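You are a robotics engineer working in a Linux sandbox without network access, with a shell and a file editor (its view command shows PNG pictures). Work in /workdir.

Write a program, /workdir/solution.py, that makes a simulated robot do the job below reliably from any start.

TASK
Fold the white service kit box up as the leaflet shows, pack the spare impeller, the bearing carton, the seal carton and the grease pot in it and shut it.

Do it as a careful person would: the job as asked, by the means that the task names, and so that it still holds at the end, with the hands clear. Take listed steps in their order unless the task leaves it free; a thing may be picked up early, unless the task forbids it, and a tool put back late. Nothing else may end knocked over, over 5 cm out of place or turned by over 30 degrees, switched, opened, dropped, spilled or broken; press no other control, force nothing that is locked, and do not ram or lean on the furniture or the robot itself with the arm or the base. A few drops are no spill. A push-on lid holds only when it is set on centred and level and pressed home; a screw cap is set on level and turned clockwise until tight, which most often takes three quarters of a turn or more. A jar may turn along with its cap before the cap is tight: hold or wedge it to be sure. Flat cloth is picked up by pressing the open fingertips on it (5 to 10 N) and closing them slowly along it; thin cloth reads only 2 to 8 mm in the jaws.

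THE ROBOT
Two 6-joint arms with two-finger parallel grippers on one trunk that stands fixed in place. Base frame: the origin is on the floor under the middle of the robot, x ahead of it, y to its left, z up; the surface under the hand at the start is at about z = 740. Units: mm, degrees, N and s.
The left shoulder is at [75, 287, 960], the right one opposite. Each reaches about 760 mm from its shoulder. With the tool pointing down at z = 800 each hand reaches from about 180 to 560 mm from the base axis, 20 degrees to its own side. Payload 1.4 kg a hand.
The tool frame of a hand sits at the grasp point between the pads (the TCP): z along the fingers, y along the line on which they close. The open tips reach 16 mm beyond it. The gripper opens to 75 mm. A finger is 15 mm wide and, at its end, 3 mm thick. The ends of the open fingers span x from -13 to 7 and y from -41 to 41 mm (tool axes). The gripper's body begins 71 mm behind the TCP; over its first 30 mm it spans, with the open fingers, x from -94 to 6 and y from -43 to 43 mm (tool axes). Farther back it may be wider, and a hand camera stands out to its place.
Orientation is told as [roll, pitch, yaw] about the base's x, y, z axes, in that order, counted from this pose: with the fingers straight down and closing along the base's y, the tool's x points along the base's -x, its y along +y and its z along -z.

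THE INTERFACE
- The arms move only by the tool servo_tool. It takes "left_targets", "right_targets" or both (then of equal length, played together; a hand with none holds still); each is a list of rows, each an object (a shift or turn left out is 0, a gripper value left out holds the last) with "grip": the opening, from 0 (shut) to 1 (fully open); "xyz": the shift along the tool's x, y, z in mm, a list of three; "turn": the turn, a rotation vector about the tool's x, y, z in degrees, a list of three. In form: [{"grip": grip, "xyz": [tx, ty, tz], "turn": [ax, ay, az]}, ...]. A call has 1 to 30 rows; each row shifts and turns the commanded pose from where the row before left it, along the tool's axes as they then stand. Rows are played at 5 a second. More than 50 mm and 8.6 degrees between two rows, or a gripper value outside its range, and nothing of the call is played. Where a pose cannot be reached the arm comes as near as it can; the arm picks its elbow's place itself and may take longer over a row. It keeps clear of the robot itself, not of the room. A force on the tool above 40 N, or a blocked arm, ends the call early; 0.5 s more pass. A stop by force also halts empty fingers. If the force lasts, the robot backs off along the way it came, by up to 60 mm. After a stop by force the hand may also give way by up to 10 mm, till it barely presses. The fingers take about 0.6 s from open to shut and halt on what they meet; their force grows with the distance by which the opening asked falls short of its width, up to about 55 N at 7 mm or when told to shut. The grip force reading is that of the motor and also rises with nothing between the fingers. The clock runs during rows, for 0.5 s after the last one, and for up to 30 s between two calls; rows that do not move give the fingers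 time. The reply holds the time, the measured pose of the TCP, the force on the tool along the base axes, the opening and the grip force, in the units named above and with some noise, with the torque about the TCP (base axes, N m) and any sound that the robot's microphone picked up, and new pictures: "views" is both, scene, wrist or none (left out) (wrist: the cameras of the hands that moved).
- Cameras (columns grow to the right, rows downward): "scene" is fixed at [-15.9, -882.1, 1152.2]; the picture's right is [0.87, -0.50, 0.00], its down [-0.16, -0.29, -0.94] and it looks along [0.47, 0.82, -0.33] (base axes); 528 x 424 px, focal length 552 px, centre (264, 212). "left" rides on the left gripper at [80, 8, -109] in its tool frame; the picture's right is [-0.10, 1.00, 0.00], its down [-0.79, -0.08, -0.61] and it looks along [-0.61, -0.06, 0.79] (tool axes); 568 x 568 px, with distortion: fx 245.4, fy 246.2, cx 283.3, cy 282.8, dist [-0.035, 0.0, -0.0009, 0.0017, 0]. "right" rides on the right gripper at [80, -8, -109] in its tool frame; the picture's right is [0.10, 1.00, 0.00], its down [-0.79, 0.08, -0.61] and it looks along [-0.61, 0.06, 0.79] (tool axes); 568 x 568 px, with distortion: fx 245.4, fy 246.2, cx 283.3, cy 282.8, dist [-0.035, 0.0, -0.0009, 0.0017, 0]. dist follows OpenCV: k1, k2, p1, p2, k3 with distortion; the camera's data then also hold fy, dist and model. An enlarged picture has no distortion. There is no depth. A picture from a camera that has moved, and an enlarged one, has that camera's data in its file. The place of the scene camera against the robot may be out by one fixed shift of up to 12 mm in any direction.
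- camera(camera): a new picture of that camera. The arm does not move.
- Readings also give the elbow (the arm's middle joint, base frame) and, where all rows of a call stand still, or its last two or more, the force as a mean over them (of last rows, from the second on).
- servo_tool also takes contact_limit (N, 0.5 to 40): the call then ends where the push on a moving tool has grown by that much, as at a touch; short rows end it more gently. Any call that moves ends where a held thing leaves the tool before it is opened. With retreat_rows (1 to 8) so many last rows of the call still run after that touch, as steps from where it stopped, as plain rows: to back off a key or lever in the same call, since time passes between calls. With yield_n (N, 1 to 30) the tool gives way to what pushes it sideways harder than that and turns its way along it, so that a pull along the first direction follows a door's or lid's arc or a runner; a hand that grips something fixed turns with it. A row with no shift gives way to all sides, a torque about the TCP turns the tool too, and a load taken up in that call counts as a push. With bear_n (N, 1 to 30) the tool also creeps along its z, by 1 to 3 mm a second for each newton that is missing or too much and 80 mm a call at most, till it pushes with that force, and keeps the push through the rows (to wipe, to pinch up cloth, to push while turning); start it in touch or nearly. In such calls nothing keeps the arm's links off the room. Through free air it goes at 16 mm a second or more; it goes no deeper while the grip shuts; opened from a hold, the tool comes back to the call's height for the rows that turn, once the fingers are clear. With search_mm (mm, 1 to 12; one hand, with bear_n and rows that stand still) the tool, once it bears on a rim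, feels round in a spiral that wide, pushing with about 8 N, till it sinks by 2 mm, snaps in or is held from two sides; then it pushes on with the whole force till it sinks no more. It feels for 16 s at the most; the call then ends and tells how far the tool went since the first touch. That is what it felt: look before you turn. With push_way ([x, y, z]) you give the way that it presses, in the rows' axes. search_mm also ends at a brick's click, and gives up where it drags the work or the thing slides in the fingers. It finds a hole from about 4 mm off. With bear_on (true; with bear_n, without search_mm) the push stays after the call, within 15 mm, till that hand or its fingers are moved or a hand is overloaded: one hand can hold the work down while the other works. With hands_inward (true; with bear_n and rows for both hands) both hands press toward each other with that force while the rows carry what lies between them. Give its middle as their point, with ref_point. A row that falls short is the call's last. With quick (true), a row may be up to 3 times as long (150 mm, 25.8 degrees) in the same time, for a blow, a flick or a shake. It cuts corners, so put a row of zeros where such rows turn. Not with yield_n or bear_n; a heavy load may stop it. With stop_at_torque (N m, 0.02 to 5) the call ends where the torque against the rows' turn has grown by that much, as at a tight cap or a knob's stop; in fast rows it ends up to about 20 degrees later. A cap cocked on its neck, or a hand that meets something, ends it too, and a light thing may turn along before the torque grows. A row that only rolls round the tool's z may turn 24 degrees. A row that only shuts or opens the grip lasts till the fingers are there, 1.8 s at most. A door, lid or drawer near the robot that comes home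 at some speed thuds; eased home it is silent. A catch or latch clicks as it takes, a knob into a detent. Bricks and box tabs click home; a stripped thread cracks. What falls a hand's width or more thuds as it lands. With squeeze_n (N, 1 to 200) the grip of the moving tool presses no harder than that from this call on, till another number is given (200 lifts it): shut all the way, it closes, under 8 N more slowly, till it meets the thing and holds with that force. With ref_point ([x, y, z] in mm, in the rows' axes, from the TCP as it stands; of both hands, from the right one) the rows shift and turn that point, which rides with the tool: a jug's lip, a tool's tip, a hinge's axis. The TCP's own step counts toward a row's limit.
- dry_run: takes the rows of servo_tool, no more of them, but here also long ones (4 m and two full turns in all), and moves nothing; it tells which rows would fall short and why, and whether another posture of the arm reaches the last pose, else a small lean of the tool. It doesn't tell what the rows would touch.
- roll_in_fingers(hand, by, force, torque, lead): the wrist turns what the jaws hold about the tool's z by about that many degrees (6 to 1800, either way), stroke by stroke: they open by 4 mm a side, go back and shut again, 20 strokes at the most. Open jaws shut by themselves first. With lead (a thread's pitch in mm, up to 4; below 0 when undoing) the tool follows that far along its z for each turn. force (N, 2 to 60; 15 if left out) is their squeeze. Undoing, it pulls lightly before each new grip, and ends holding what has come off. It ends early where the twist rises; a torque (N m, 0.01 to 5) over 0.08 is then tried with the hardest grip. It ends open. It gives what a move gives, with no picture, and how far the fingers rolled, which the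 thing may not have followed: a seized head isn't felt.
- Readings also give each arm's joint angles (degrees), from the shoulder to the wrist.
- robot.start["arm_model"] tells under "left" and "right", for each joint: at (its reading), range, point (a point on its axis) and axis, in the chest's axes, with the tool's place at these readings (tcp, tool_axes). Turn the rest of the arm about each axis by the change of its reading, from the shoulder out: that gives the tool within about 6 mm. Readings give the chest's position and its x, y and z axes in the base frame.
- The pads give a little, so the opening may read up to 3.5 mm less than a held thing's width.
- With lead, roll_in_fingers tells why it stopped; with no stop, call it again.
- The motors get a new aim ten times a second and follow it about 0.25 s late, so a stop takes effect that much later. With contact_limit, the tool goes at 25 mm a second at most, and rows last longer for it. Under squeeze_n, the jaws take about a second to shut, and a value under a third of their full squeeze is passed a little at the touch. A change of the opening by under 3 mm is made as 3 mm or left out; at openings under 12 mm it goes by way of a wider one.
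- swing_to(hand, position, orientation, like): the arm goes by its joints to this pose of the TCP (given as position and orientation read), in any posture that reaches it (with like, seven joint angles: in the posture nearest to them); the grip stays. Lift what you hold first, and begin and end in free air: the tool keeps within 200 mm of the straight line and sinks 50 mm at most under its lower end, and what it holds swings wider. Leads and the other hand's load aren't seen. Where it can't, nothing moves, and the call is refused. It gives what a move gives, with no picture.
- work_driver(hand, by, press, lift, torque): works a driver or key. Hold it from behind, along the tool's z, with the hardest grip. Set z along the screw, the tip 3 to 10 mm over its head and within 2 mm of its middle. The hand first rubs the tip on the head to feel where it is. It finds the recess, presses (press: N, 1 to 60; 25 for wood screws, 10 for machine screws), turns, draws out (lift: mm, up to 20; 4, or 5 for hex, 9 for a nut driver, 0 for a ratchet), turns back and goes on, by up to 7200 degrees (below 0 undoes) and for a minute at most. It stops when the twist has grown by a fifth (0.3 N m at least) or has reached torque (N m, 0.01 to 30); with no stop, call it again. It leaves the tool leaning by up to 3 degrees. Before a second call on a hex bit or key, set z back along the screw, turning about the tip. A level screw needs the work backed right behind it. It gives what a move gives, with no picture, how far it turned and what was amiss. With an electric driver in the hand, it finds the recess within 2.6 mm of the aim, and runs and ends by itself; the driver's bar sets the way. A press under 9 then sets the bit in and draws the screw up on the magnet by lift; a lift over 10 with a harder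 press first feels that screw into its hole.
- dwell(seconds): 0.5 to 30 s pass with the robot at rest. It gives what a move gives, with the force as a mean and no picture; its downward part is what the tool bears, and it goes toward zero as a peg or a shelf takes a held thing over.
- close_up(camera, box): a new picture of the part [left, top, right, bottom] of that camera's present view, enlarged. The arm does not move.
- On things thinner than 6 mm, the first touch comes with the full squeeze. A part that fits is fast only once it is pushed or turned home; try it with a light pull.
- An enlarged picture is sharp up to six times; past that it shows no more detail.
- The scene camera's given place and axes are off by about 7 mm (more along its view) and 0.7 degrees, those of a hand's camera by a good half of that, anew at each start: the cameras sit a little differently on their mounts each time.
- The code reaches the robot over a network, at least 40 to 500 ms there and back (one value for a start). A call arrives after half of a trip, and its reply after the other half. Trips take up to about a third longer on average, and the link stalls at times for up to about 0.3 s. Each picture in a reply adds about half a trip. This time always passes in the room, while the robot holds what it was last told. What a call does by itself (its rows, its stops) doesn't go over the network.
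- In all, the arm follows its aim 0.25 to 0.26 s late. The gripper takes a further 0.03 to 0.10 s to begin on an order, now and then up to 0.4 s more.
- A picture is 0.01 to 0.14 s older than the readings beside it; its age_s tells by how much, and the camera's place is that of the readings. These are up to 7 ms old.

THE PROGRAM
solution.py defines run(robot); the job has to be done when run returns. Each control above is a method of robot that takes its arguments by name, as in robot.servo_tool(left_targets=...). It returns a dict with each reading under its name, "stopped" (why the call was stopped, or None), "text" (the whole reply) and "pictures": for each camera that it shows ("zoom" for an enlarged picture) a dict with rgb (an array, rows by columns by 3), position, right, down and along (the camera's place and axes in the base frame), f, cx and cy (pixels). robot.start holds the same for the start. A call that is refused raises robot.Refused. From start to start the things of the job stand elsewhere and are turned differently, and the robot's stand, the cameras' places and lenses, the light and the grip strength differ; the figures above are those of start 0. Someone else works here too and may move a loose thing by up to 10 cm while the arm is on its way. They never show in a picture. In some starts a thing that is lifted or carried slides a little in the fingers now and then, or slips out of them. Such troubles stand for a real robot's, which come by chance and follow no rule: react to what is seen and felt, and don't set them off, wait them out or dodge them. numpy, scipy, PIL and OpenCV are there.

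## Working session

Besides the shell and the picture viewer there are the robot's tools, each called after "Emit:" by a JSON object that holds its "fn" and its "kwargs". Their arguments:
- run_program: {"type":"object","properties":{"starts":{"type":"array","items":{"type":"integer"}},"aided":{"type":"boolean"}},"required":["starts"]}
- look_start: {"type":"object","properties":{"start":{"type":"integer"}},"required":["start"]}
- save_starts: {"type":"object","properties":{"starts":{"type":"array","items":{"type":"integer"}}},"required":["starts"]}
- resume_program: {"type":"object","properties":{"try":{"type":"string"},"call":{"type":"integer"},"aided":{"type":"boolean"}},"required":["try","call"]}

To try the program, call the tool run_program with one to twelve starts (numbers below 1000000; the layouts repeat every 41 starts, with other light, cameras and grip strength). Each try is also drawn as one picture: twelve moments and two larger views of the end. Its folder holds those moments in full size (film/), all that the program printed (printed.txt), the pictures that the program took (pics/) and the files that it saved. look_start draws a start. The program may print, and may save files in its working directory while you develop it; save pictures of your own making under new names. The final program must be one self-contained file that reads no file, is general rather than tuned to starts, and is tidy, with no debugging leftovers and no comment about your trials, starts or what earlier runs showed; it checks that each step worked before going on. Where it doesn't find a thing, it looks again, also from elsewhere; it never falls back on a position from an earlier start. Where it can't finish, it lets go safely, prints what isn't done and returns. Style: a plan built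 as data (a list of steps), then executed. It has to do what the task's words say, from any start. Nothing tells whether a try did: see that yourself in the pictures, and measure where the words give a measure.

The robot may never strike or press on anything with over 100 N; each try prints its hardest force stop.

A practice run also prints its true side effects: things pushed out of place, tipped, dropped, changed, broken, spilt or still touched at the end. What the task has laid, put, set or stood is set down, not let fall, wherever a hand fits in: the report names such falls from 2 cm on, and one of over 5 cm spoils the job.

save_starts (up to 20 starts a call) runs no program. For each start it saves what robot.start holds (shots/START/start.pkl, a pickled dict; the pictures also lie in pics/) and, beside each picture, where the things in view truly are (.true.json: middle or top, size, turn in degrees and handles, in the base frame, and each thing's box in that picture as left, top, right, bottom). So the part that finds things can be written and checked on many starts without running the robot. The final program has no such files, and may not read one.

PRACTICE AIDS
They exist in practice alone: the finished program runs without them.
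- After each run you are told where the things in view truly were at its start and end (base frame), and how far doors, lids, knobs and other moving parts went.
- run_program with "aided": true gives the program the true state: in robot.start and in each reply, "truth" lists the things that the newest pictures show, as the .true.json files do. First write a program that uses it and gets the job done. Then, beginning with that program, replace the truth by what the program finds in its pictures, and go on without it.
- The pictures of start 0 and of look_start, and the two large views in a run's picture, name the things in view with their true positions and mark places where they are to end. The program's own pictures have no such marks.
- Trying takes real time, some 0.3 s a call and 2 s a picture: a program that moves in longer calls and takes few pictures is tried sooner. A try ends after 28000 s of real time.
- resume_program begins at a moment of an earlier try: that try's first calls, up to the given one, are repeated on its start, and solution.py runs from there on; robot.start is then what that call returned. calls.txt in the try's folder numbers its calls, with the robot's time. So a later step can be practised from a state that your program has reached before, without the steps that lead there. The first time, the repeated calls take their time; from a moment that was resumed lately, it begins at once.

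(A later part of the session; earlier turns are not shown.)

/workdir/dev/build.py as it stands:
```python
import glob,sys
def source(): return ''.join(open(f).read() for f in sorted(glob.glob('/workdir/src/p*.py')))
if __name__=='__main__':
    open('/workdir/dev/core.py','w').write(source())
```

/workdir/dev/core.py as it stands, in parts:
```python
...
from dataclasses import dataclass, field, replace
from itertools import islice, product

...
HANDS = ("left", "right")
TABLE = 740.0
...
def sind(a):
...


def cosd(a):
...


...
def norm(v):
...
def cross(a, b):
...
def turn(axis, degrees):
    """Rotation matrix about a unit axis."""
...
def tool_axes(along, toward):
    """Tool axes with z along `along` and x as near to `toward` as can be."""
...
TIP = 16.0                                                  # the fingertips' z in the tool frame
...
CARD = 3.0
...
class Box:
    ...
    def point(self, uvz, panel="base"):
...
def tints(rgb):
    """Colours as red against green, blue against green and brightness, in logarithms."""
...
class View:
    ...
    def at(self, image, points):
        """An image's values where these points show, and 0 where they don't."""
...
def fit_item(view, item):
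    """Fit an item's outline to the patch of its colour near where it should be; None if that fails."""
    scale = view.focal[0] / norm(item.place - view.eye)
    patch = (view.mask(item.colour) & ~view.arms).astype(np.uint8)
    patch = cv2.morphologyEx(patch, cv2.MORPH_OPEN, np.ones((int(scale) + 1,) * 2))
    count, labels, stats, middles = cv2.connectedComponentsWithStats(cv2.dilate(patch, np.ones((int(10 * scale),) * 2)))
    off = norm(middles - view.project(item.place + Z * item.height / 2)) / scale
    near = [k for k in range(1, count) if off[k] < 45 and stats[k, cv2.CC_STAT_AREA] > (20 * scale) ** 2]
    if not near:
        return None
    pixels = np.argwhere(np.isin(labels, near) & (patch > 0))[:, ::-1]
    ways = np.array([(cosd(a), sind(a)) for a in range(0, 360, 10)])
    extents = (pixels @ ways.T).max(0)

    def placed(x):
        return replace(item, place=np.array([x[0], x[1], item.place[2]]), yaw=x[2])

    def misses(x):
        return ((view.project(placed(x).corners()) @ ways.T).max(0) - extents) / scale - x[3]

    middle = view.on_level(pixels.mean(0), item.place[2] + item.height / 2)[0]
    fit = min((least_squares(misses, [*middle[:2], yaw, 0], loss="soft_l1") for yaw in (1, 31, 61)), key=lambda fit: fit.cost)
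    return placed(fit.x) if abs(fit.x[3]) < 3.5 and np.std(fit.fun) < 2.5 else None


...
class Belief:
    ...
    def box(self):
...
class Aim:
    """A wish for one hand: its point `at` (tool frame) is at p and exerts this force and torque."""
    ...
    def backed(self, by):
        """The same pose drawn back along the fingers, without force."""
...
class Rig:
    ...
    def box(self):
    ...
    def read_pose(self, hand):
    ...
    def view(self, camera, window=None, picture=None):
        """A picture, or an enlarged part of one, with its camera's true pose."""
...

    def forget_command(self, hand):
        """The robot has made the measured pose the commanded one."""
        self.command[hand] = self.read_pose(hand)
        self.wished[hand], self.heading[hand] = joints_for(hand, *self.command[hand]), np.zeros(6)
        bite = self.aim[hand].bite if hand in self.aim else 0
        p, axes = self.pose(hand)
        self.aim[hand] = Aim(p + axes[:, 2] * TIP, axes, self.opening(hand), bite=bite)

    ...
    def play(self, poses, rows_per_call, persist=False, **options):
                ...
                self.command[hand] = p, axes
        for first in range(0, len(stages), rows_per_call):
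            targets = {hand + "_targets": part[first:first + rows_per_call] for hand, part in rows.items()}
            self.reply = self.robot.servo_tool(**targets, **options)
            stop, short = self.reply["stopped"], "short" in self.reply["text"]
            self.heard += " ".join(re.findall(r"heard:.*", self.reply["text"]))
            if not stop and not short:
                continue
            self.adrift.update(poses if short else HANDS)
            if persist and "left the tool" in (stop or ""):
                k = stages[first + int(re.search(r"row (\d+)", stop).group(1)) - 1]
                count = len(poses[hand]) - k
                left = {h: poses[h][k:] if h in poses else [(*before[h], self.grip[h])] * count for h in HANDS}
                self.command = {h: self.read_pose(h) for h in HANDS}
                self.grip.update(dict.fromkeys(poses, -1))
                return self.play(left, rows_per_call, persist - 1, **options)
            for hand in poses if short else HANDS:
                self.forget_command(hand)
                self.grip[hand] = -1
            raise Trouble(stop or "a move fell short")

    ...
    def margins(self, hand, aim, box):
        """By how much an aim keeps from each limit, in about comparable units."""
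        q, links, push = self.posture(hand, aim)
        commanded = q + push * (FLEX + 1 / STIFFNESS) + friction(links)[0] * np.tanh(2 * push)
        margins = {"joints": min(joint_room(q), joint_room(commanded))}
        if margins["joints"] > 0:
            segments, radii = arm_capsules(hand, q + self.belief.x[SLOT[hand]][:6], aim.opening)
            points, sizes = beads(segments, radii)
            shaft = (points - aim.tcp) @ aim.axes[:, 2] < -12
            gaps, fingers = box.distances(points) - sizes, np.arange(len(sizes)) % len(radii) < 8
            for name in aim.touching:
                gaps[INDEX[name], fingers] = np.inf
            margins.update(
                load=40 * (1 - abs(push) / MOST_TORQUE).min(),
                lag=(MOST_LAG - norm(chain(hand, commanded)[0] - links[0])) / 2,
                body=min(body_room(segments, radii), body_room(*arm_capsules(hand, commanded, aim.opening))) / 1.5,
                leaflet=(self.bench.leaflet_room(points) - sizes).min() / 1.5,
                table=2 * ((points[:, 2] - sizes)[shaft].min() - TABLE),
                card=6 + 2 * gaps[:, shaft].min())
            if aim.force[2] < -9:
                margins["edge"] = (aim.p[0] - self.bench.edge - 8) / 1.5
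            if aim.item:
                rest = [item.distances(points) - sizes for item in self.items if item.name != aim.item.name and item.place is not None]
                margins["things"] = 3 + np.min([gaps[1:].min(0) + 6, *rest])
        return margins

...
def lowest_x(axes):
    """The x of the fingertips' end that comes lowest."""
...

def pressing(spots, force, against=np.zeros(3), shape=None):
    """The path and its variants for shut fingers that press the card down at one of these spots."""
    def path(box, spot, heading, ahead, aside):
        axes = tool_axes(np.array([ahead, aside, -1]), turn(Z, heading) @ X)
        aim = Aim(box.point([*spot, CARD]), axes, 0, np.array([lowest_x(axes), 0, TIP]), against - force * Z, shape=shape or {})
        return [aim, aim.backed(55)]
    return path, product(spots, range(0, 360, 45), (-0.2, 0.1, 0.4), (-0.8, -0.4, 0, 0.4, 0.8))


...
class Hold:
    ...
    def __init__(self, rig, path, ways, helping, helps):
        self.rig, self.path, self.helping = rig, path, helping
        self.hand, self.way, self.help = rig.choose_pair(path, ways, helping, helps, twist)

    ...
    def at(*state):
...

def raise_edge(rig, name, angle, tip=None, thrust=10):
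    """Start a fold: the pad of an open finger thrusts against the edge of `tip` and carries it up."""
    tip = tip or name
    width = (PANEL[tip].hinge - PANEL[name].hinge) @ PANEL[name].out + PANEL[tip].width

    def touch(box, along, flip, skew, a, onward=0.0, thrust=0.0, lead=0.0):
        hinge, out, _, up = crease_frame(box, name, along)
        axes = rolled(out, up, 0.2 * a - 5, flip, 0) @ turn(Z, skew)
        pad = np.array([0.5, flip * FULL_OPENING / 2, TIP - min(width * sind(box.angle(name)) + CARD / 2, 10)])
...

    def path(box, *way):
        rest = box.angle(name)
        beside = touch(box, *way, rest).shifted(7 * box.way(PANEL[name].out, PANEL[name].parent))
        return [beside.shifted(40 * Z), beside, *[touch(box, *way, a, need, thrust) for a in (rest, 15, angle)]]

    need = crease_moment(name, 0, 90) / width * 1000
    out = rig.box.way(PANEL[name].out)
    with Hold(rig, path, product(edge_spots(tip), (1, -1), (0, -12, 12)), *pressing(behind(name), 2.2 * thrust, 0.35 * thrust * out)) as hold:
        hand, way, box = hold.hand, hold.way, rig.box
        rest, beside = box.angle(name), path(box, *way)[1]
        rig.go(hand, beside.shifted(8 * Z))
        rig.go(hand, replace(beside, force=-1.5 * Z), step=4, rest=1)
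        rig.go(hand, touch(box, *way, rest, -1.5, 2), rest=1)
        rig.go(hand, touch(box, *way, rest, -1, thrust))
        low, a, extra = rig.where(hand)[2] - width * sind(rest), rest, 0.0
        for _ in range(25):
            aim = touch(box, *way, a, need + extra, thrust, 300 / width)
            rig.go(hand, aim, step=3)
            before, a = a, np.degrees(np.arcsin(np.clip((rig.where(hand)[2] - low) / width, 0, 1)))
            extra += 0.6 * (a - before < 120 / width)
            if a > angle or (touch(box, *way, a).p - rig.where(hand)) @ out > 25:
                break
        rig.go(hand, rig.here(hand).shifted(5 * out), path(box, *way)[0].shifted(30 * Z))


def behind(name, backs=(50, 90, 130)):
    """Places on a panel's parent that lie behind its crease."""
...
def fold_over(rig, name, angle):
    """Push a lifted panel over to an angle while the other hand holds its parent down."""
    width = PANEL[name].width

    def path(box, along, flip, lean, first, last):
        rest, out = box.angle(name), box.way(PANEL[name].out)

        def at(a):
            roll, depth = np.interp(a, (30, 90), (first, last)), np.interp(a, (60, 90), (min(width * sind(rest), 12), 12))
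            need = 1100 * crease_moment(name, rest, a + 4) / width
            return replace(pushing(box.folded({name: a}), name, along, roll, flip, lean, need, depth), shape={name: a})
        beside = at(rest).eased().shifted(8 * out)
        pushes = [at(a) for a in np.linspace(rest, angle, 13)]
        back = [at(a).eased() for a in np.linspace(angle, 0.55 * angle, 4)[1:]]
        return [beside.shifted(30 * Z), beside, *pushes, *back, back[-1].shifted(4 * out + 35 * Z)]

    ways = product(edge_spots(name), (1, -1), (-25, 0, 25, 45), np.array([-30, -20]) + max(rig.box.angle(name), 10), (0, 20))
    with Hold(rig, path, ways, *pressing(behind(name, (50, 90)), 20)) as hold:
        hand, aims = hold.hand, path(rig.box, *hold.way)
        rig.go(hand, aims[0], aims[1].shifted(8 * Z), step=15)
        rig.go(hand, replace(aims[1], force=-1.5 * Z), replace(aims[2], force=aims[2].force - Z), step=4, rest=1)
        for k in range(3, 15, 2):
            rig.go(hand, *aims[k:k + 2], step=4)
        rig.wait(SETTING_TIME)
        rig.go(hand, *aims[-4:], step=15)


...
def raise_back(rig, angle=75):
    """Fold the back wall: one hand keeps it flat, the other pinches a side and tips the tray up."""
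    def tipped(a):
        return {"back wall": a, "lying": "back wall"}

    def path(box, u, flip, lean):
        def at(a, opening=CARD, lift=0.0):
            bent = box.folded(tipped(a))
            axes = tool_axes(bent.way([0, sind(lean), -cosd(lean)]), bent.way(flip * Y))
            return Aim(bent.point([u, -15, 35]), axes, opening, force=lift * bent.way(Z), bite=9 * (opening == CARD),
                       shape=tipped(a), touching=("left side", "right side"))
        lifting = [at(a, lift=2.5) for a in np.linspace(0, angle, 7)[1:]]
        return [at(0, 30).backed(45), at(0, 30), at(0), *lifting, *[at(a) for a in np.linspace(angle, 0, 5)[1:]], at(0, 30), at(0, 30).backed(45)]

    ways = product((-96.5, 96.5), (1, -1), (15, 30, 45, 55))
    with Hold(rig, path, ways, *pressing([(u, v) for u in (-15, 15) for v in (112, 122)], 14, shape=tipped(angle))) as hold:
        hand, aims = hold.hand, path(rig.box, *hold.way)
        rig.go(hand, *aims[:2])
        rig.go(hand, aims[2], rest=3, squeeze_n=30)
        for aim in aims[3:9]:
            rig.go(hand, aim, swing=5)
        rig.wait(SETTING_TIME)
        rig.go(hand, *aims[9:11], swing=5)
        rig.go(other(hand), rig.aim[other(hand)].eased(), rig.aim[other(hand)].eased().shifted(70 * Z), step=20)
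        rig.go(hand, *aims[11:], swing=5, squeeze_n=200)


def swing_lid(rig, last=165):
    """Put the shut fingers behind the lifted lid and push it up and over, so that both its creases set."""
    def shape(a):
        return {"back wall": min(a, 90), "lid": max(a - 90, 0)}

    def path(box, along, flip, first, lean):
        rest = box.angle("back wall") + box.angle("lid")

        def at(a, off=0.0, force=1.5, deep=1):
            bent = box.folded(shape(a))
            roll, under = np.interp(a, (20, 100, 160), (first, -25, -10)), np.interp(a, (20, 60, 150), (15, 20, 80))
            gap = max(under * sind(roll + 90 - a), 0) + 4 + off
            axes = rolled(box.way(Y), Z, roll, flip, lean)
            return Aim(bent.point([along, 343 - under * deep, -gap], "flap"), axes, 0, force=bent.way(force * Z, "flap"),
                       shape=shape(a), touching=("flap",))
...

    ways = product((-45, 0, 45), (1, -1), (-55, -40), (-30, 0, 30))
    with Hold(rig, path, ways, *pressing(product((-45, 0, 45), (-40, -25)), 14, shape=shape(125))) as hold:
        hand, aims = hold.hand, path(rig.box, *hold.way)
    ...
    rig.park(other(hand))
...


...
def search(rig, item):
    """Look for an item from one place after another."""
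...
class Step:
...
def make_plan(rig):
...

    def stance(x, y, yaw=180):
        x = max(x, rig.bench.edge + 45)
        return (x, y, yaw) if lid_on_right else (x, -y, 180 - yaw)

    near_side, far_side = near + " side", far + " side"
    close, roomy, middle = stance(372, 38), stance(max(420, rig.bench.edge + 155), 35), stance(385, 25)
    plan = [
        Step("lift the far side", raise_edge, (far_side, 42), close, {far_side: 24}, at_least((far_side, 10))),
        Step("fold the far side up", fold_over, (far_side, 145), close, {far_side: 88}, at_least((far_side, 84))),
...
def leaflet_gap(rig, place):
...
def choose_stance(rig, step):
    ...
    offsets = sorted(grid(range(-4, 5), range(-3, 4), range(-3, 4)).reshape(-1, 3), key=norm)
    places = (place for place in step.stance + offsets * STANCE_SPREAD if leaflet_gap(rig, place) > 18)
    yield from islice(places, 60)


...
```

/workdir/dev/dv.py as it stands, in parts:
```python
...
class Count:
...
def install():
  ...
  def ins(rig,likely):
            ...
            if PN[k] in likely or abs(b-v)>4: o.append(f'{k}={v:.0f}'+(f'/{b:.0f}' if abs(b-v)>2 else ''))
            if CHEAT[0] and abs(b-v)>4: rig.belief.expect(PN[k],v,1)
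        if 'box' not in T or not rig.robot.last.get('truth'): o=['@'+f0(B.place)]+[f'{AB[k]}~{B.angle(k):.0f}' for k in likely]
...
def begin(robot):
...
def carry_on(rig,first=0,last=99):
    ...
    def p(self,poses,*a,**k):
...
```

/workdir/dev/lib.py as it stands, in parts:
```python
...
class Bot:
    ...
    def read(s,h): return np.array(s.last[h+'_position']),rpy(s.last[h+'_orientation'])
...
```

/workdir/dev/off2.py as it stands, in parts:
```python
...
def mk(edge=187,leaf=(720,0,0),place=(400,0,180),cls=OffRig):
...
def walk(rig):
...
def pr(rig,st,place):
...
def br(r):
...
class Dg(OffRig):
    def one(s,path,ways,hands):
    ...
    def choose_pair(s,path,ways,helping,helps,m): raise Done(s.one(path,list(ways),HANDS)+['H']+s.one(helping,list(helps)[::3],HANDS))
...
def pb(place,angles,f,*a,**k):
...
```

View /workdir/view/a.png

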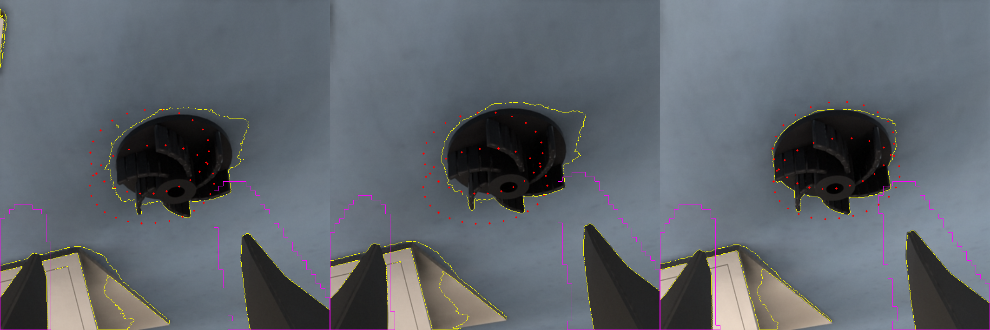

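```bash
cd /workdir && grep -h ODD runs/*/log.txt | sed -E 's/^ODD [0-9]+ //; s/[0-9]+(\.[0-9]+)?/N/g' | sort | uniq -c | sort -rn | head -8 | cut -c1-260
python3 - <<'E'
import re
def sub(f,a,b,n=1):
    s=open('src/'+f).read(); assert s.count(a)>=1,(f,a); 
    if n==1: assert s.count(a)==1,(f,a,s.count(a))
    open('src/'+f,'w').write(s.replace(a,b))
open('dev/ed.py','w').write('''def sub(f,a,b,n=1):
    import glob
    f=glob.glob('/workdir/src/'+f+'*')[0] if '/' not in f else '/workdir/'+f
    s=open(f).read(); assert s.count(a)==n,(f,a,s.count(a))
    open(f,'w').write(s.replace(a,b))
def swap(f,name,new):
    """replace a whole def (top level or method) by new text"""
    import glob,re
    f=glob.glob('/workdir/src/'+f+'*')[0]; s=open(f).read()
    m=re.search(r'^( *)def '+name+r'\\(.*?(?=\\n+\\1(?:def |class |@|# |[A-Z_]+ ?[=,])|\\n+(?:def |class |@|# -|[A-Z_]+ ?[=,])|\\n*\\Z)',s,re.S|re.M); assert m,name
    open(f,'w').write(s[:m.start()]+new.strip('\\n')+s[m.end():])
''')
import sys; sys.path.insert(0,'dev')
from ed import *
sub('p2','''    scale = view.focal[0] / norm(item.place - view.eye)
    patch =''','''    scale = view.focal[0] / norm(item.place - view.eye)
    ring = item.place + np.array([(45 * cosd(a), 45 * sind(a), 0) for a in range(0, 360, 5)])
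    view.table = np.r_[view.table[:2], np.percentile(view.at(tints(view.rgb)[..., 2], ring), 60) + 0.2]
    patch =''')
swap('p4','pressing','''
def pressing(spots, force, against=np.zeros(3), shapes=()):
    """The path and its variants for shut fingers that press the card down while the box takes these shapes."""
    def path(box, spot, heading, ahead, aside):
        axes = tool_axes(np.array([ahead, aside, -1]), turn(Z, heading) @ X)
        aim = Aim(box.point([*spot, CARD]), axes, 0, np.array([lowest_x(axes), 0, TIP]), against - force * Z)
        return [replace(pose, shape=shape) for shape in ({}, *shapes) for pose in (aim, aim.backed(55))]
    return path, product(spots, range(0, 360, 45), (-0.2, 0.1, 0.4), (-0.8, -0.4, 0, 0.4, 0.8))
''')
swap('p4','twist','''
def steadiness(bench, work, hold):
    """A margin against the box turning on the table, or tipping over its edge, between a push and the hand that holds it."""
    press, edge = hold[0], np.array([bench.edge, 0, TABLE])
    turning = max(abs(cross(aim.p - press.p, aim.force)[2]) for aim in work) / (36 * max(-press.force[2], 12))
    pinning = cross(press.p - edge, press.force)[1] + min(cross(aim.p - edge, aim.force)[1] for aim in work)
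    return min(25 * (1 - turning), pinning / 20)
''')
sub('p4','rig.choose_pair(path, ways, helping, helps, twist)','rig.choose_pair(path, ways, helping, helps, partial(steadiness, rig.bench))')
sub('p1','from itertools import','from functools import partial\nfrom itertools import')
sub('p4','*pressing(behind(name, (50, 90)), 20))','*pressing(behind(name, (50, 90)), 20, shapes=[{name: a} for a in (90, 120, angle)]))')
sub('p4','shape=tipped(angle))','shapes=[tipped(angle)])')
sub('p4','shape=shape(125))','shapes=[shape(125)])')
sub('p4',"if a > angle or (touch","if a > angle or extra > 3 or (touch")
sub('p3','(aim.p[0] - self.bench.edge - 8) / 1.5','(aim.p[0] - self.bench.edge - 15) / 1.5')
sub('p3','''    def forget_command(self, hand):
        """The robot has made the measured pose the commanded one."""
        self.command[hand] = self.read_pose(hand)''','''    def forget_command(self, hand, command=None):
        """Start afresh from where the hand is; the robot now commands this pose, or else the measured one."""
        self.command[hand] = command or self.read_pose(hand)''')
sub('p3','''            self.adrift.update(poses if short else HANDS)
            if persist and "left the tool" in (stop or ""):
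                k = stages[first + int(re.search(r"row (\\d+)", stop).group(1)) - 1]
''','''            self.adrift.update(HANDS if stop else poses)
            row = re.search(r"row (\\d+)", stop or self.reply["text"])
            k = stages[first + int(row.group(1)) - 1] if row else stages[first]
            if persist and "left the tool" in (stop or ""):
''')
sub('p3','''            for hand in poses if short else HANDS:
                self.forget_command(hand)
''','''            for hand in HANDS if stop else poses:
                self.forget_command(hand, None if stop else poses[hand][k - 1][:2] if k else before[hand])
''')
sub('p6','''    def stance(x, y, yaw=180):
        x = max(x, rig.bench.edge + 45)''','''    def stance(x, y, yaw=180, inland=75):
        x = max(x, rig.bench.edge + inland)''')
sub('p6','stance(372, 38), stance(max(420, rig.bench.edge + 155), 35), stance(385, 25)','stance(372, 38, inland=58), stance(420, 35, inland=125), stance(385, 25, inland=60)')
sub('p6','if leaflet_gap(rig, place) > 18)','if leaflet_gap(rig, place) > 18 and place[0] > rig.bench.edge + 42)')
sub('dev/dv.py','if CHEAT[0] and abs(b-v)>4','if CHEAT[0] and abs(b-v)>5')
E
python3 dev/build.py; cd dev; python3 vi.py '074*/obs/item*' | head; python3 - <<'E'
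from off2 import *
for edge in (187,332):
    rig=mk(edge=edge)
    for i,st in enumerate(walk(rig)):
        if st.stance is None or (edge==187 and i>3): continue
        t0=time.time(); print(edge,i,st.name[:24].ljust(24),br(pr(rig,st,st.stance)),st.stance[0],f'{(time.time()-t0):.0f}s',flush=True)
E
```

```text
      2 None ['left hand out of reach, approached as far as the arm can: row N (row N: the arm would meet the other arm; short by N mm and N degrees)']
      1 None ['left hand out of reach, approached as far as the arm can: row N (row N: the arm would meet the other arm; short by N mm and N degrees)', 'right hand out of reach, approached as far as the arm can: row N (row N: the arm would meet the other arm; 
187 0 lift the far side        r2lag    372 4s
187 1 fold the far side up     r2twis   372 11s
187 2 lift the near side       l12load  420 0s
187 3 fold the near side up    r4gap    420 25s
332 0 lift the far side        X        390 1s
332 1 fold the far side up     r2twis   390 8s
332 2 lift the near side       l12load  457 0s
332 3 fold the near side up    r3gap    457 17s
332 4 fold the left front ear  l19Hlag  392 2s
332 5 fold the right front ear l21join  392 2s
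332 6 fold the left back ear i r7join   392 2s
332 7 fold the right back ear  r17join  392 5s
332 8 lift the front wall      l13Hlag  392 2s
332 9 roll the front wall into l7Hlag   392 1s
332 10 lift the back wall       l11gap   392 1s
332 11 fold the back wall up    r7Hcar   392 3s
332 12 fold the right wing in   r9card   415 2s
332 13 fold the left wing in    r9card   415 1s
332 14 fold the flap in         r8join   407 3s
332 19 shut the lid             r11lag   407 1s
```

```bash
cd /workdir/dev && python3 - <<'E'
from off2 import *
rig=mk(edge=334); st=next(walk(rig))
for yaw in (150,160,170,180,190,200,210):
    print(yaw,*[br(pr(rig,st,(x,y,yaw))) for y in (-30,38,110) for x in (390,410,430)],flush=True)
E
```

```text
150 r2Hlag   X        X        X        r3Hlag   X        X        X        X       
160 X        X        X        X        X        X        X        X        X       
170 X        r3lag    X        X        r0twis   X        X        X        X       
180 X        X        X        X        X        X        X        X        X       
190 X        l0twis   X        X        l3lag    X        X        X        X       
200 X        X        X        X        X        X        X        X        X       
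210 X        l2Hlag   X        l1Hlag   X        X        X        X        X       
```

```bash
cd /workdir/dev && python3 - <<'E'
from off2 import *
for th,ang in ((8.5,34),(7.5,34)):
  for yaw in (165,180,195):
    print(th,yaw,*[br(pb((x,y,yaw),{},raise_edge,'left side',ang,None,th,edge=334)) for y in (0,70) for x in (385,400,415,430)],flush=True)
for th,ang in ((8.5,34),):
  for yaw in (165,180,195):
    print('187',th,yaw,*[br(pb((x,y,yaw),{},raise_edge,'left side',ang,None,th,edge=187)) for y in (0,70) for x in (340,370,400,430)],flush=True)
E
```

```text
8.5 165 r1join   r1Hlag   X        r2Hlag   X        X        X        X       
8.5 180 l1Hlag   X        X        X        l0Hlag   X        X        X       
8.5 195 l1join   l1Hlag   X        l2Hlag   X        X        l4twis   l3Hlag  
7.5 165 r1join   r2join   r3join   r3twis   X        X        X        X       
7.5 180 l4twis   l3join   X        X        l4twis   l3Hlag   X        X       
7.5 195 l1join   l2join   l3join   l3twis   l4twis   l3Hlag   l4twis   l4twis  
187 8.5 165 r9gap    r6gap    r2join   r4join   r7gap    l4twis   X        X       
187 8.5 180 r7join   l8lag    l3join   X        l8lag    l9lag    l6join   X       
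187 8.5 195 l9gap    l6gap    l2join   l4join   l7gap    l6Hlag   l4gap    l3Hlag  
```

```bash
cd /workdir && python3 - <<'E'
import sys; sys.path.insert(0,'dev')
from ed import *
sub('p4','def raise_edge(rig, name, angle, tip=None, thrust=10):','def raise_edge(rig, name, angle, tip=None, thrust=8):')
sub('p4','2.2 * thrust, 0.35 * thrust * out','2.6 * thrust, 0.35 * thrust * out')
sub('p6','(far_side, 42), close, {far_side: 24}','(far_side, 36), close, {far_side: 16}')
E
python3 dev/build.py; cat > solution.py <<'E'
import sys; sys.path.insert(0,'/workdir/dev')
from dv import *
def run(robot):
    CHEAT[0]=True
    carry_on(begin(robot))
E
```

```text
(no output)
```

Emit:
{"fn": "run_program", "kwargs": {"starts": [0,2,10,19], "aided": true}}

```text
start 0: the program ran to its end; ended at 665 s after 245 calls; force stops 0; side effects: none; picture: runs/075_start0/film.png
truly, at the start (base frame, mm): white service kit box middle [428.0, 18.0, 741.0], turned -175.0 degrees; spare impeller middle [639.0, 179.0, 749.0], turned 109.0 degrees; white service kit box inside top [428.0, 16.0, 743.0], turned -175.0 degrees; bearing carton middle [424.0, 270.0, 748.0], turned -92.0 degrees; seal carton middle [508.0, -498.0, 749.0], turned -111.0 degrees; grease pot middle [302.0, -366.0, 749.0], turned -155.0 degrees; white service kit box right lid wing middle [334.0, -213.0, 741.0], turned to 0.0 degrees (shut 90.0, open 0.0); white service kit box lid middle [446.0, -201.0, 741.0], turned to 0.0 degrees (shut 90.0, open 0.0); white service kit box lid flap middle [454.0, -303.0, 741.0], turned to 0.0 degrees (shut 90.0, open 0.0); white service kit box right back ear middle [315.0, -104.0, 741.0], turned to 0.0 degrees (shut 90.0, open 0.0); white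 service kit box right front ear middle [297.0, 120.0, 741.0], turned to -0.0 degrees (shut 90.0, open 0.0); white service kit box back wall middle [437.0, -94.0, 741.0], turned to -0.0 degrees (shut 90.0, open 0.0); white service kit box right side middle [306.0, 8.0, 741.0], turned to 0.0 degrees (shut 90.0, open 0.0); white service kit box left lid wing middle [557.0, -195.0, 741.0], turned to 0.0 degrees (shut 90.0, open 0.0); white service kit box front wall middle [419.0, 130.0, 741.0], turned to -0.0 degrees (shut 90.0, open 0.0); white service kit box wall top middle [416.0, 158.0, 741.0], turned to -0.0 degrees (shut 90.0, open 0.0)
truly, at the end (base frame, mm): white service kit box middle [371.0, 40.0, 741.0], turned -178.0 degrees; spare impeller middle [388.0, 458.0, 749.0], turned 106.0 degrees; white service kit box inside top [371.0, 38.0, 743.0], turned -178.0 degrees; bearing carton middle [310.0, 535.0, 748.0], turned -90.0 degrees; seal carton middle [508.0, -498.0, 749.0], turned -111.0 degrees; grease pot middle [366.0, -450.0, 749.0], turned -154.0 degrees; white service kit box lid flap middle [383.0, -282.0, 742.0], turned to 0.2 degrees (shut 90.0, open 0.0); white service kit box inner wall middle [365.0, 209.0, 742.0], turned to -0.0 degrees (shut 90.0, open 0.0); white service kit box right lid wing middle [267.0, -186.0, 742.0], turned to 0.1 degrees (shut 90.0, open 0.0); white service kit box wall top middle [366.0, 181.0, 742.0], turned to 0.3 degrees (shut 90.0, open 0.0); white service kit box right front ear middle [245.0, 148.0, 742.0], turned to 0.0 degrees (shut 90.0, open 0.0); white service kit box lid middle [379.0, -179.0, 742.0], turned to -0.0 degrees (shut 90.0, open 0.0); white service kit box front wall middle [367.0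, 152.0, 742.0], turned to 0.1 degrees (shut 90.0, open 0.0); white service kit box left front ear middle [468.0, 156.0, 767.0], turned to -1.0 degrees (shut 90.0, open 0.0); white service kit box right back ear middle [253.0, -76.0, 742.0], turned to 0.1 degrees (shut 90.0, open 0.0); white service kit box left lid wing middle [491.0, -178.0, 742.0], turned to 0.1 degrees (shut 90.0, open 0.0)
truly, parts that move: white service kit box right lid wing turns from 90 (shut) to 0 (open) degrees: 0 at the start, 0 to 0.1 on the way, 0.1 at the end; white service kit box lid turns from 90 (shut) to 0 (open) degrees: 0 at the start, -0.1 to 0.1 on the way, -0 at the end; white service kit box lid flap turns from 90 (shut) to 0 (open) degrees: 0 at the start, 0 to 0.2 on the way, 0.2 at the end; white service kit box right back ear turns from 90 (shut) to 0 (open) degrees: 0 at the start, 0 to 0.1 on the way, 0.1 at the end; white service kit box right front ear turns from 90 (shut) to 0 (open) degrees: -0 at the start, -0 to 0.1 on the way, 0 at the end; white service kit box back wall turns from 90 (shut) to 0 (open) degrees: -0 at the start, -0.1 to 0.1 on the way, 0 at the end; white service kit box right side turns from 90 (shut) to 0 (open) degrees: 0 at the start, 0 to 0.1 on the way, 0.1 at the end; white service kit box left lid wing turns from 90 (shut) to 0 (open) degrees: 0 at the start, 0 to 0.1 on the way, 0.1 at the end

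start 2: the program ran to its end; ended at 486 s after 165 calls; force stops 0; side effects: none; picture: runs/075_start2/film.png
truly, at the start (base frame, mm): white service kit box middle [347.0, -36.0, 741.0], turned -4.0 degrees; spare impeller middle [278.0, 384.0, 749.0], turned 178.0 degrees; white service kit box inside top [348.0, -34.0, 743.0], turned -4.0 degrees; bearing carton middle [529.0, 403.0, 748.0], turned 71.0 degrees; seal carton middle [370.0, -483.0, 749.0], turned 127.0 degrees; grease pot middle [576.0, -304.0, 749.0], turned -108.0 degrees; white service kit box back wall middle [355.0, 76.0, 741.0], turned to -0.0 degrees (shut 90.0, open 0.0); white service kit box lid middle [363.0, 183.0, 741.0], turned to 0.0 degrees (shut 90.0, open 0.0); white service kit box left back ear middle [234.0, 84.0, 741.0], turned to 0.0 degrees (shut 90.0, open 0.0); white service kit box left lid wing middle [251.0, 194.0, 741.0], turned to 0.0 degrees (shut 90.0, open 0.0); white service kit box right lid wing middle [475.0, 178.0, 741.0], turned to 0.0 degrees (shut 90.0, open 0.0); white service kit box left side middle [226.0, -28.0, 741.0], turned to 0.0 degrees (shut 90.0, open 0.0); white service kit box right back ear middle [477.0, 67.0, 741.0], turned to 0.0 degrees (shut 90.0, open 0.0); white service kit box lid flap middle [370.0, 285.0, 741.0], turned to 0.0 degrees (shut 90.0, open 0.0); white service kit box right side middle [469.0, -45.0, 741.0], turned to 0.0 degrees (shut 90.0, open 0.0); white service kit box front wall middle [340.0, -148.0, 741.0], turned to -0.0 degrees (shut 90.0, open 0.0)
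truly, at the end (base frame, mm): white service kit box middle [378.0, -38.0, 741.0], turned -3.0 degrees; spare impeller middle [372.0, 438.0, 749.0], turned 178.0 degrees; white service kit box inside top [378.0, -36.0, 743.0], turned -3.0 degrees; bearing carton middle [529.0, 403.0, 748.0], turned 71.0 degrees; seal carton middle [370.0, -483.0, 749.0], turned 127.0 degrees; grease pot middle [576.0, -304.0, 749.0], turned -108.0 degrees; white service kit box lid flap middle [394.0, 283.0, 742.0], turned to 0.0 degrees (shut 90.0, open 0.0); white service kit box left lid wing middle [278.0, 190.0, 742.0], turned to 0.1 degrees (shut 90.0, open 0.0); white service kit box inner wall middle [369.0, -207.0, 742.0], turned to -0.0 degrees (shut 90.0, open 0.0); white service kit box wall top middle [371.0, -179.0, 742.0], turned to 0.5 degrees (shut 90.0, open 0.0); white service kit box lid middle [389.0, 181.0, 742.0], turned to -0.0 degrees (shut 90.0, open 0.0); white service kit box left front ear middle [250.0, -144.0, 742.0], turned to 0.0 degrees (shut 90.0, open 0.0); white service kit box front wall middle [372.0, -150.0, 742.0], turned to 0.1 degrees (shut 90.0, open 0.0); white service kit box right front ear middle [472.0, -156.0, 767.0], turned to -1.0 degrees (shut 90.0, open 0.0); white service kit box left back ear middle [262.0, 80.0, 742.0], turned to 0.1 degrees (shut 90.0, open 0.0); white service kit box right lid wing middle [501.0, 178.0, 742.0], turned to 0.1 degrees (shut 90.0, open 0.0)
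truly, parts that move: white service kit box back wall turns from 90 (shut) to 0 (open) degrees: -0 at the start, -0.1 to 0.1 on the way, 0 at the end; white service kit box lid turns from 90 (shut) to 0 (open) degrees: 0 at the start, -0.1 to 0.1 on the way, -0 at the end; white service kit box left back ear turns from 90 (shut) to 0 (open) degrees: 0 at the start, 0 to 0.1 on the way, 0.1 at the end; white service kit box left lid wing turns from 90 (shut) to 0 (open) degrees: 0 at the start, 0 to 0.1 on the way, 0.1 at the end; white service kit box right lid wing turns from 90 (shut) to 0 (open) degrees: 0 at the start, 0 to 0.1 on the way, 0.1 at the end; white service kit box left side turns from 90 (shut) to 0 (open) degrees: 0 at the start, 0 to 0.1 on the way, 0.1 at the end; white service kit box right back ear turns from 90 (shut) to 0 (open) degrees: 0 at the start, -9.9 to 0 on the way, -1 at the end; white service kit box lid flap turns from 90 (shut) to 0 (open) degrees: 0 at the start, 0 to 0.1 on the way, 0 at the end

start 10: the program ran to its end; ended at 673 s after 259 calls; force stops 0; side effects: none; picture: runs/075_start10/film.png
truly, at the start (base frame, mm): white service kit box middle [537.0, 98.0, 741.0], turned -170.0 degrees; spare impeller middle [498.0, 389.0, 749.0], turned -104.0 degrees; white service kit box inside top [537.0, 96.0, 743.0], turned -170.0 degrees; bearing carton middle [607.0, 359.0, 748.0], turned 131.0 degrees; seal carton middle [410.0, -272.0, 749.0], turned 172.0 degrees; grease pot middle [481.0, -371.0, 749.0], turned -26.0 degrees; white service kit box right front ear middle [397.0, 188.0, 741.0], turned to -0.0 degrees (shut 90.0, open 0.0); white service kit box right side middle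 [416.0, 77.0, 741.0], turned to 0.0 degrees (shut 90.0, open 0.0); white service kit box wall top middle [513.0, 237.0, 741.0], turned to -0.0 degrees (shut 90.0, open 0.0); white service kit box front wall middle [518.0, 208.0, 741.0], turned to -0.0 degrees (shut 90.0, open 0.0); white service kit box inner wall middle [508.0, 265.0, 741.0], turned to -0.0 degrees (shut 90.0, open 0.0); white service kit box right back ear middle [436.0, -33.0, 741.0], turned to 0.0 degrees (shut 90.0, open 0.0); white service kit box right lid wing middle [464.0, -141.0, 741.0], turned to 0.0 degrees (shut 90.0, open 0.0); white service kit box left front ear middle [638.0, 229.0, 741.0], turned to -0.0 degrees (shut 90.0, open 0.0); white service kit box back wall middle [556.0, -13.0, 741.0], turned to -0.0 degrees (shut 90.0, open 0.0); white service kit box left side middle [657.0, 119.0, 741.0], turned to 0.0 degrees (shut 90.0, open 0.0)
truly, at the end (base frame, mm): white service kit box middle [357.0, 39.0, 741.0], turned -173.0 degrees; spare impeller middle [498.0, 389.0, 749.0], turned -104.0 degrees; white service kit box inside top [357.0, 38.0, 743.0], turned -173.0 degrees; bearing carton middle [350.0, 464.0, 748.0], turned -90.0 degrees; seal carton middle [356.0, -448.0, 749.0], turned -1.0 degrees; grease pot middle [477.0, -420.0, 749.0], turned 124.0 degrees; white service kit box right lid wing middle [272.0, -195.0, 742.0], turned to 0.3 degrees (shut 90.0, open 0.0); white service kit box inner wall middle [337.0, 208.0, 742.0], turned to -0.0 degrees (shut 90.0, open 0.0); white service kit box lid flap middle [394.0, -280.0, 742.0], turned to 0.3 degrees (shut 90.0, open 0.0); white service kit box wall top middle [341.0, 180.0, 742.0], turned to 0.5 degrees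 (shut 90.0, open 0.0); white service kit box lid middle [382.0, -178.0, 742.0], turned to -0.0 degrees (shut 90.0, open 0.0); white service kit box front wall middle [344.0, 151.0, 742.0], turned to 0.0 degrees (shut 90.0, open 0.0); white service kit box right front ear middle [223.0, 137.0, 742.0], turned to 0.1 degrees (shut 90.0, open 0.0); white service kit box left front ear middle [444.0, 163.0, 767.0], turned to -1.0 degrees (shut 90.0, open 0.0); white service kit box right back ear middle [249.0, -86.0, 742.0], turned to 0.1 degrees (shut 90.0, open 0.0); white service kit box back wall middle [370.0, -72.0, 742.0], turned to 0.0 degrees (shut 90.0, open 0.0)
truly, parts that move: white service kit box right front ear turns from 90 (shut) to 0 (open) degrees: -0 at the start, -0 to 0.2 on the way, 0.1 at the end; white service kit box right side turns from 90 (shut) to 0 (open) degrees: 0 at the start, 0 to 0.1 on the way, 0.1 at the end; white service kit box wall top turns from 90 (shut) to 0 (open) degrees: -0 at the start, -0 to 0.6 on the way, 0.5 at the end; white service kit box front wall turns from 90 (shut) to 0 (open) degrees: -0 at the start, -0.1 to -0 on the way, 0 at the end; white service kit box inner wall turns from 90 (shut) to 0 (open) degrees: -0 at the start, -0 to -0 on the way, -0 at the end; white service kit box right back ear turns from 90 (shut) to 0 (open) degrees: 0 at the start, 0 to 0.1 on the way, 0.1 at the end; white service kit box right lid wing turns from 90 (shut) to 0 (open) degrees: 0 at the start, 0 to 0.4 on the way, 0.3 at the end; white service kit box left front ear turns from 90 (shut) to 0 (open) degrees: -0 at the start, -8.7 to 0.2 on the way, -1 at the end

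start 19: the program ran to its end; ended at 346 s after 156 calls; force stops 0; side effects: none; picture: runs/075_start19/film.png
truly, at the start (base frame, mm): white service kit box middle [507.0, 74.0, 741.0], turned -171.0 degrees; spare impeller middle [546.0, 373.0, 749.0], turned -80.0 degrees; white service kit box inside top [507.0, 73.0, 743.0], turned -171.0 degrees; bearing carton middle [683.0, 306.0, 748.0], turned 131.0 degrees; seal carton middle [603.0, -396.0, 749.0], turned 13.0 degrees; grease pot middle [607.0, -314.0, 749.0], turned 91.0 degrees; white service kit box inner wall middle [481.0, 242.0, 741.0], turned to -0.0 degrees (shut 90.0, open 0.0); white service kit box lid flap middle [557.0, -244.0, 741.0], turned to 0.0 degrees (shut 90.0, open 0.0); white service kit box right lid wing middle [432.0, -163.0, 741.0], turned to 0.0 degrees (shut 90.0, open 0.0); white service kit box wall top middle [485.0, 214.0, 741.0], turned to -0.0 degrees (shut 90.0, open 0.0); white service kit box right front ear middle [369.0, 166.0, 741.0], turned to -0.0 degrees (shut 90.0, open 0.0); white service kit box front wall middle [490.0, 185.0, 741.0], turned to -0.0 degrees (shut 90.0, open 0.0)
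truly, at the end (base frame, mm): white service kit box middle [386.0, 44.0, 741.0], turned -176.0 degrees; spare impeller middle [546.0, 373.0, 749.0], turned -80.0 degrees; white service kit box inside top [386.0, 42.0, 743.0], turned -176.0 degrees; bearing carton middle [403.0, 440.0, 748.0], turned 61.0 degrees; seal carton middle [603.0, -396.0, 749.0], turned 13.0 degrees; grease pot middle [392.0, -468.0, 749.0], turned 60.0 degrees; white service kit box lid flap middle [408.0, -277.0, 742.0], turned to 0.2 degrees (shut 90.0, open 0.0); white service kit box right lid wing middle [290.0, -186.0, 742.0], turned to 0.2 degrees (shut 90.0, open 0.0); white service kit box inner wall middle [375.0, 213.0, 742.0], turned to -0.0 degrees (shut 90.0, open 0.0); white service kit box wall top middle [377.0, 185.0, 742.0], turned to 0.5 degrees (shut 90.0, open 0.0); white service kit box right front ear middle [257.0, 148.0, 742.0], turned to 0.2 degrees (shut 90.0, open 0.0); white service kit box lid middle [401.0, -175.0, 742.0], turned to -0.0 degrees (shut 90.0, open 0.0); white service kit box front wall middle [379.0, 156.0, 742.0], turned to 0.0 degrees (shut 90.0, open 0.0); white service kit box right back ear middle [272.0, -76.0, 742.0], turned to -0.0 degrees (shut 90.0, open 0.0); white service kit box left front ear middle [500.0, 164.0, 745.0], turned to 0.1 degrees (shut 90.0, open 0.0); white service kit box left lid wing middle [513.0, -171.0, 742.0], turned to 0.2 degrees (shut 90.0, open 0.0)
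truly, parts that move: white service kit box inner wall turns from 90 (shut) to 0 (open) degrees: -0 at the start, -0 to -0 on the way, -0 at the end; white service kit box lid flap turns from 90 (shut) to 0 (open) degrees: 0 at the start, 0 to 0.3 on the way, 0.2 at the end; white service kit box right lid wing turns from 90 (shut) to 0 (open) degrees: 0 at the start, 0 to 0.2 on the way, 0.2 at the end; white service kit box wall top turns from 90 (shut) to 0 (open) degrees: -0 at the start, -0 to 0.5 on the way, 0.5 at the end; white service kit box right front ear turns from 90 (shut) to 0 (open) degrees: -0 at the start, -0 to 0.2 on the way, 0.2 at the end; white service kit box front wall turns from 90 (shut) to 0 (open) degrees: -0 at the start, -0 to -0 on the way, 0 at the end; white service kit box left front ear turns from 90 (shut) to 0 (open) degrees: -0 at the start, -0 to 0.1 on the way, 0.1 at the end; white service kit box right side turns from 90 (shut) to 0 (open) degrees: 0 at the start, 0 to 0.1 on the way, 0.1 at the end
```

```bash
cd /workdir; dev/sm 075 110 | grep -v ITEM | sed 's/lift far side: ITEM.*//' 
```

```text
== 075_start0
SURVEY 31 t72 184 624,-120,-14 d-2,1,-1 imp-11,-7 bea-8,-6 sea-12,6 gre-2,6
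82 t189 s0.89 @374,40,-179 d-1,2,0
105 t241 s0.89 LS=10 @374,40,-179 d-2,1,0
ODD 108 None ['left hand out of reach, approached as far as arm can: row 27 (row 27: arm would meet other arm;
SAYS 108 lift far side: a move fell short
ODD 109 stopped in row 1 (left hand): arm was blocked (arm near other arm); commanded pose is now measured one
ODD 111 None ['left hand out of reach, approached as far as arm can: row 1 (row 1: arm would meet other arm; s
ODD 112 None ['right hand out of reach, approached as far as arm can: row 1 (row 1: arm would meet other arm; 
118 t280 s0.90 LS=10 @374,40,-179 d-2,2,0
ODD 121 None ['left hand out of reach, approached as far as arm can: row 27 (row 27: arm would meet other arm;
SAYS 121 lift far side: a move fell short
ODD 122 None ['left hand out of reach, approached as far as arm can: row 1 (row 1: arm would meet other arm; s
ODD 123 None ['left hand out of reach, approached as far as arm can: row 1 (row 1: arm would meet other arm; s
131 t321 s0.90 LS=10 @374,40,-179 d-2,2,0
ODD 148 None ['left hand out of reach, approached as far as arm can: row 10 (row 10: arm would meet other arm;
SAYS 148 lift far side: a move fell short
ODD 152 None ['left hand out of reach, approached as far as arm can: row 1 (row 1: arm would meet other arm; s
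157 t381 s0.90 LS=16 @374,40,-179 d-2,2,0
fold far side up: 179 t440 s0.88 LS=82 @372,40,-178 d-2,2,0
201 t515 s0.89 LS=82 @372,40,-178 d-3,2,-0
223 t589 s0.88 LS=82 @371,40,-178 d-2,2,-0
245 t665 s0.88 LS=82 @371,40,-178 d-2,2,-0
FAILED 1 fold far side up
== 075_start10
SURVEY 32 t75 232 736,140,16 d8,1,-1 imp6,-5 bea-3,-11 sea6,8 gre3,7
88 t209 s0.87 @453,70,-171 d8,4,-0
100 t239 s0.89 @363,41,-174 d9,4,-0
112 t265 s0.90 @363,40,-175 d8,4,-0
ODD 132 None ['left hand out of reach, approached as far as arm can: row 1 (row 1: arm would meet other arm; s
SAYS 132 lift far side: a move fell short
142 t324 s0.91 LS=7 @362,40,-175 d8,4,0
ODD 160 None ['left hand out of reach, approached as far as arm can: row 1 (row 1: arm would meet other arm; s
SAYS 160 lift far side: a move fell short
171 t383 s0.91 LS=14 @361,40,-175 d9,4,0
fold far side up: 193 t442 s0.89 LS=82 @357,39,-173 d9,4,-0
215 t520 s0.88 LS=82 @357,39,-173 d9,3,-0
237 t596 s0.88 LS=82 @357,39,-173 d8,3,-0
259 t672 s0.88 LS=82 @357,39,-173 d8,3,-0
FAILED 1 fold far side up
== 075_start19
SURVEY 32 t67 332 740,-120,-2 d0,-7,-1 imp2,-9 bea-11,-18 sea-11,-4 gre-15,-2
73 t156 s0.88 @392,42,-177 d-2,-5,-1
93 t201 s0.90 LS=4 @391,42,-177 d-2,-5,-1
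ODD 108 None ['left hand out of reach, approached as far as arm can: row 1 (row 1: arm would meet other arm; s
SAYS 108 lift far side: a move fell short
118 t251 s0.90 LS=7 @388,43,-176 d-1,-5,-1
ODD 131 None ['left hand out of reach, approached as far as arm can: row 3 (row 3: arm would meet other arm; s
SAYS 131 lift far side: a move fell short
142 t304 s0.90 LS=8 @386,44,-176 d-1,-5,-1
ODD 145 None ['right hand out of reach, approached as far as arm can: row 23 (row 23: arm would meet other arm
SAYS 145 lift far side: a move fell short
ODD 146 None ['right hand out of reach, approached as far as arm can: row 1 (row 1: arm would meet other arm; 
ODD 147 None ['right hand out of reach, approached as far as arm can: row 1 (row 1: arm would meet other arm; 
156 t345 s0.91 LS=8 @386,44,-176 d0,-5,-1
FAILED 0 lift far side
== 075_start2
SURVEY 31 t76 176 660,110,-10 d-8,-1,0 imp-10,-4 bea-17,-7 sea-10,11 gre-16,8
56 t141 s0.89 @379,-38,-3 d-8,1,0
77 t197 s0.90 RS=13 @379,-38,-3 d-9,1,0
fold far side up: 99 t258 s0.87 RS=67/69 @378,-38,-3 d-9,1,0
121 t336 s0.87 RS=82 @378,-38,-3 d-10,1,0
143 t410 s0.86 RS=82 @378,-38,-3 d-10,1,0
165 t484 s0.87 RS=82 @378,-38,-3 d-10,0,0
FAILED 1 fold far side up
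```

```bash
cd /workdir && dev/ls 075_start2 | awk '/^STEP.*fold the far/{p=1} p{print; n++} n>16{exit}' | cut -c1-135;  dev/ls 075_start19 | awk '/pair/{k++} k==2{print; n++} n>18{exit}' | cut -c1-135
```

```text
STEP 77 fold the far side up
  pair ('right', ((49.7), -1, -25, (-8.3), 0), (((6.5), (59.9)), 225, 0.1, 0))
85 r@154,-46,5 e-4,4,-3 F0,-1,-1 w0/40
86 r@149,-49,-2 e-1,1,-2 F-5,-1,1 w0/40
87 r@142,-49,18 e-1,1,0 F-9,0,1 w0/40 RS=38
88 r@121,-49,34 e-9,0,2 F-7,0,-1 w0/40 RS=66
89 r@99,-50,40 e-14,0,0 F-6,-1,0 w0/40 RS=92
90 r@78,-51,37 e-17,-1,-6 F-6,-1,1 w0/40 RS=120
91 r@59,-53,35 e-20,-4,-4 F-5,-1,-3 w0/40 RS=136 RFE=-3 RBE=-3
92 r@31,-57,23 e-35,-7,-6 F0,0,-1 w0/40 RFE=0 RS=75 RBE=-0
94 r@116,-47,75 e1,3,1 F0,0,0 w0/40 RS=67
SEEN 99 t258 s0.87 RS=67/69 @378,-38,-3 d-9,1,0
  pair ('left', ((-49.7), 1, -25, (39.1), 0), (((6.5), (-59.9)), 135, 0.1, 0))
107 l@126,46,43 e-6,-4,-3 F0,0,0 w0/40
108 l@120,49,33 e-4,-1,-5 F-4,1,0 w0/40 RS=71
109 l@109,44,41 e-3,-6,1 F2,-1,-0 w0/40 RS=81
110 l@88,44,42 e-12,-5,-2 F1,-1,1 w0/40 RS=103
  pair ('left', ((-49.7), -1, 12), (((-6.5), (29.9)), 270, 0.4, 0))
81 l@-154,-48,10 e0,2,0 F0,0,-1 w75/0
82 l@-153,-49,-1 e2,0,-3 F0,0,-7 w74/0
83 l@-147,-51,-1 e0,-1,-2 F5,0,-1 w75/1
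84 l@-148,-51,-1 e-1,-1,-2 F10,-1,-0 w75/2
85 l@-148,-51,8 e-1,-2,2 F6,-1,4 w75/2 LS=10
86 l@-146,-52,15 e-1,-2,-1 F12,0,3 w75/2 LS=17
87 l@-105,-52,14 e38,-2,-8 F2,-1,1 w75/0 LS=4
88 l@-155,-48,70 e0,2,-1 F-4,0,0 w75/0
SEEN 93 t201 s0.90 LS=4 @391,42,-177 d-2,-5,-1
```

```bash
cd /workdir/runs && for d in 075*; do echo $d $(ls -lt --time-style=+%T $d/ck | awk 'NR>1{printf "%s@%s ", $7,$6}' | sed 's/.pkl//g'); done; head -3 075_start2/calls.txt | cut -c1-200; awk 'NR>=77 && NR<=102' 075_start2/calls.txt | cut -c1-60 | tr '\n' ';'; nproc; grep -E "^1(0[5-9]|1[0-2]) " 075_start0/log.txt | cut -c1-200;  grep -A1 "^SEEN 105" 075_start0/log.txt | tail -1
```

```text
075_start0 245@12:19:13 223@12:16:12 201@12:13:11 179@12:10:06 157@12:07:41 131@12:05:31 118@12:04:13 105@12:02:58 82@12:01:02 31@11:56:52
075_start10 259@12:19:55 237@12:16:54 215@12:13:53 193@12:10:43 171@12:08:17 142@12:06:08 112@12:04:01 100@12:03:04 88@12:01:53 32@11:56:57
075_start19 156@12:06:39 142@12:05:21 118@12:03:33 93@12:01:41 73@12:00:03 32@11:56:42
075_start2 165@12:12:41 143@12:09:35 121@12:06:34 99@12:03:32 77@12:01:09 56@11:59:04 31@11:56:44
1 13.5 s servo_tool
2 13.8 s close_up
3 14.3 s camera
77 198.0 s close_up;78 210.1 s servo_tool;79 210.3 s camera;80 216.8 s servo_tool;81 218.4 s servo_tool;82 220.0 s servo_tool;83 221.8 s servo_tool;84 222.1 s camera;85 223.8 s servo_tool;86 225.6 s servo_tool;87 227.6 s servo_tool;88 229.6 s servo_tool;89 231.6 s servo_tool;90 233.6 s servo_tool;91 235.6 s servo_tool;92 237.6 s servo_tool;93 243.3 s dwell;94 245.9 s servo_tool;95 248.6 s servo_tool;96 254.8 s servo_tool;97 258.5 s servo_tool;98 258.7 s close_up;99 259.2 s close_up;100 290.3 s servo_tool;101 290.6 s camera;102 296.6 s servo_tool;2
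106 travel r@-153,47,45 e1,-2,-5 r0,0,0 F-5,-3,0 w75/0
108 travel l@69,-42,138 e0,0,0 r0,0,0 F1,1,-1 w0/42
109 let_go l@67,-44,136 e0,0,0 r0,0,0 F-1,1,1 w0/42 r@-118,56,38 e0,0,0 r0,0,0 F-1,0,-0 w75/0
110 let_go l@68,-44,136 e1,0,-1 r0,0,0 F-1,0,-1 w14/0
111 let_go l@72,-45,139 e0,0,0 r0,0,0 F0,1,-0 w14/0
112 let_go r@-118,56,38 e0,0,0 r0,0,0 F0,0,0 w75/0
  pair ('right', ((49.7), 1, -12), (((33.4), (29.9)), 90, 0.4, 0))
```

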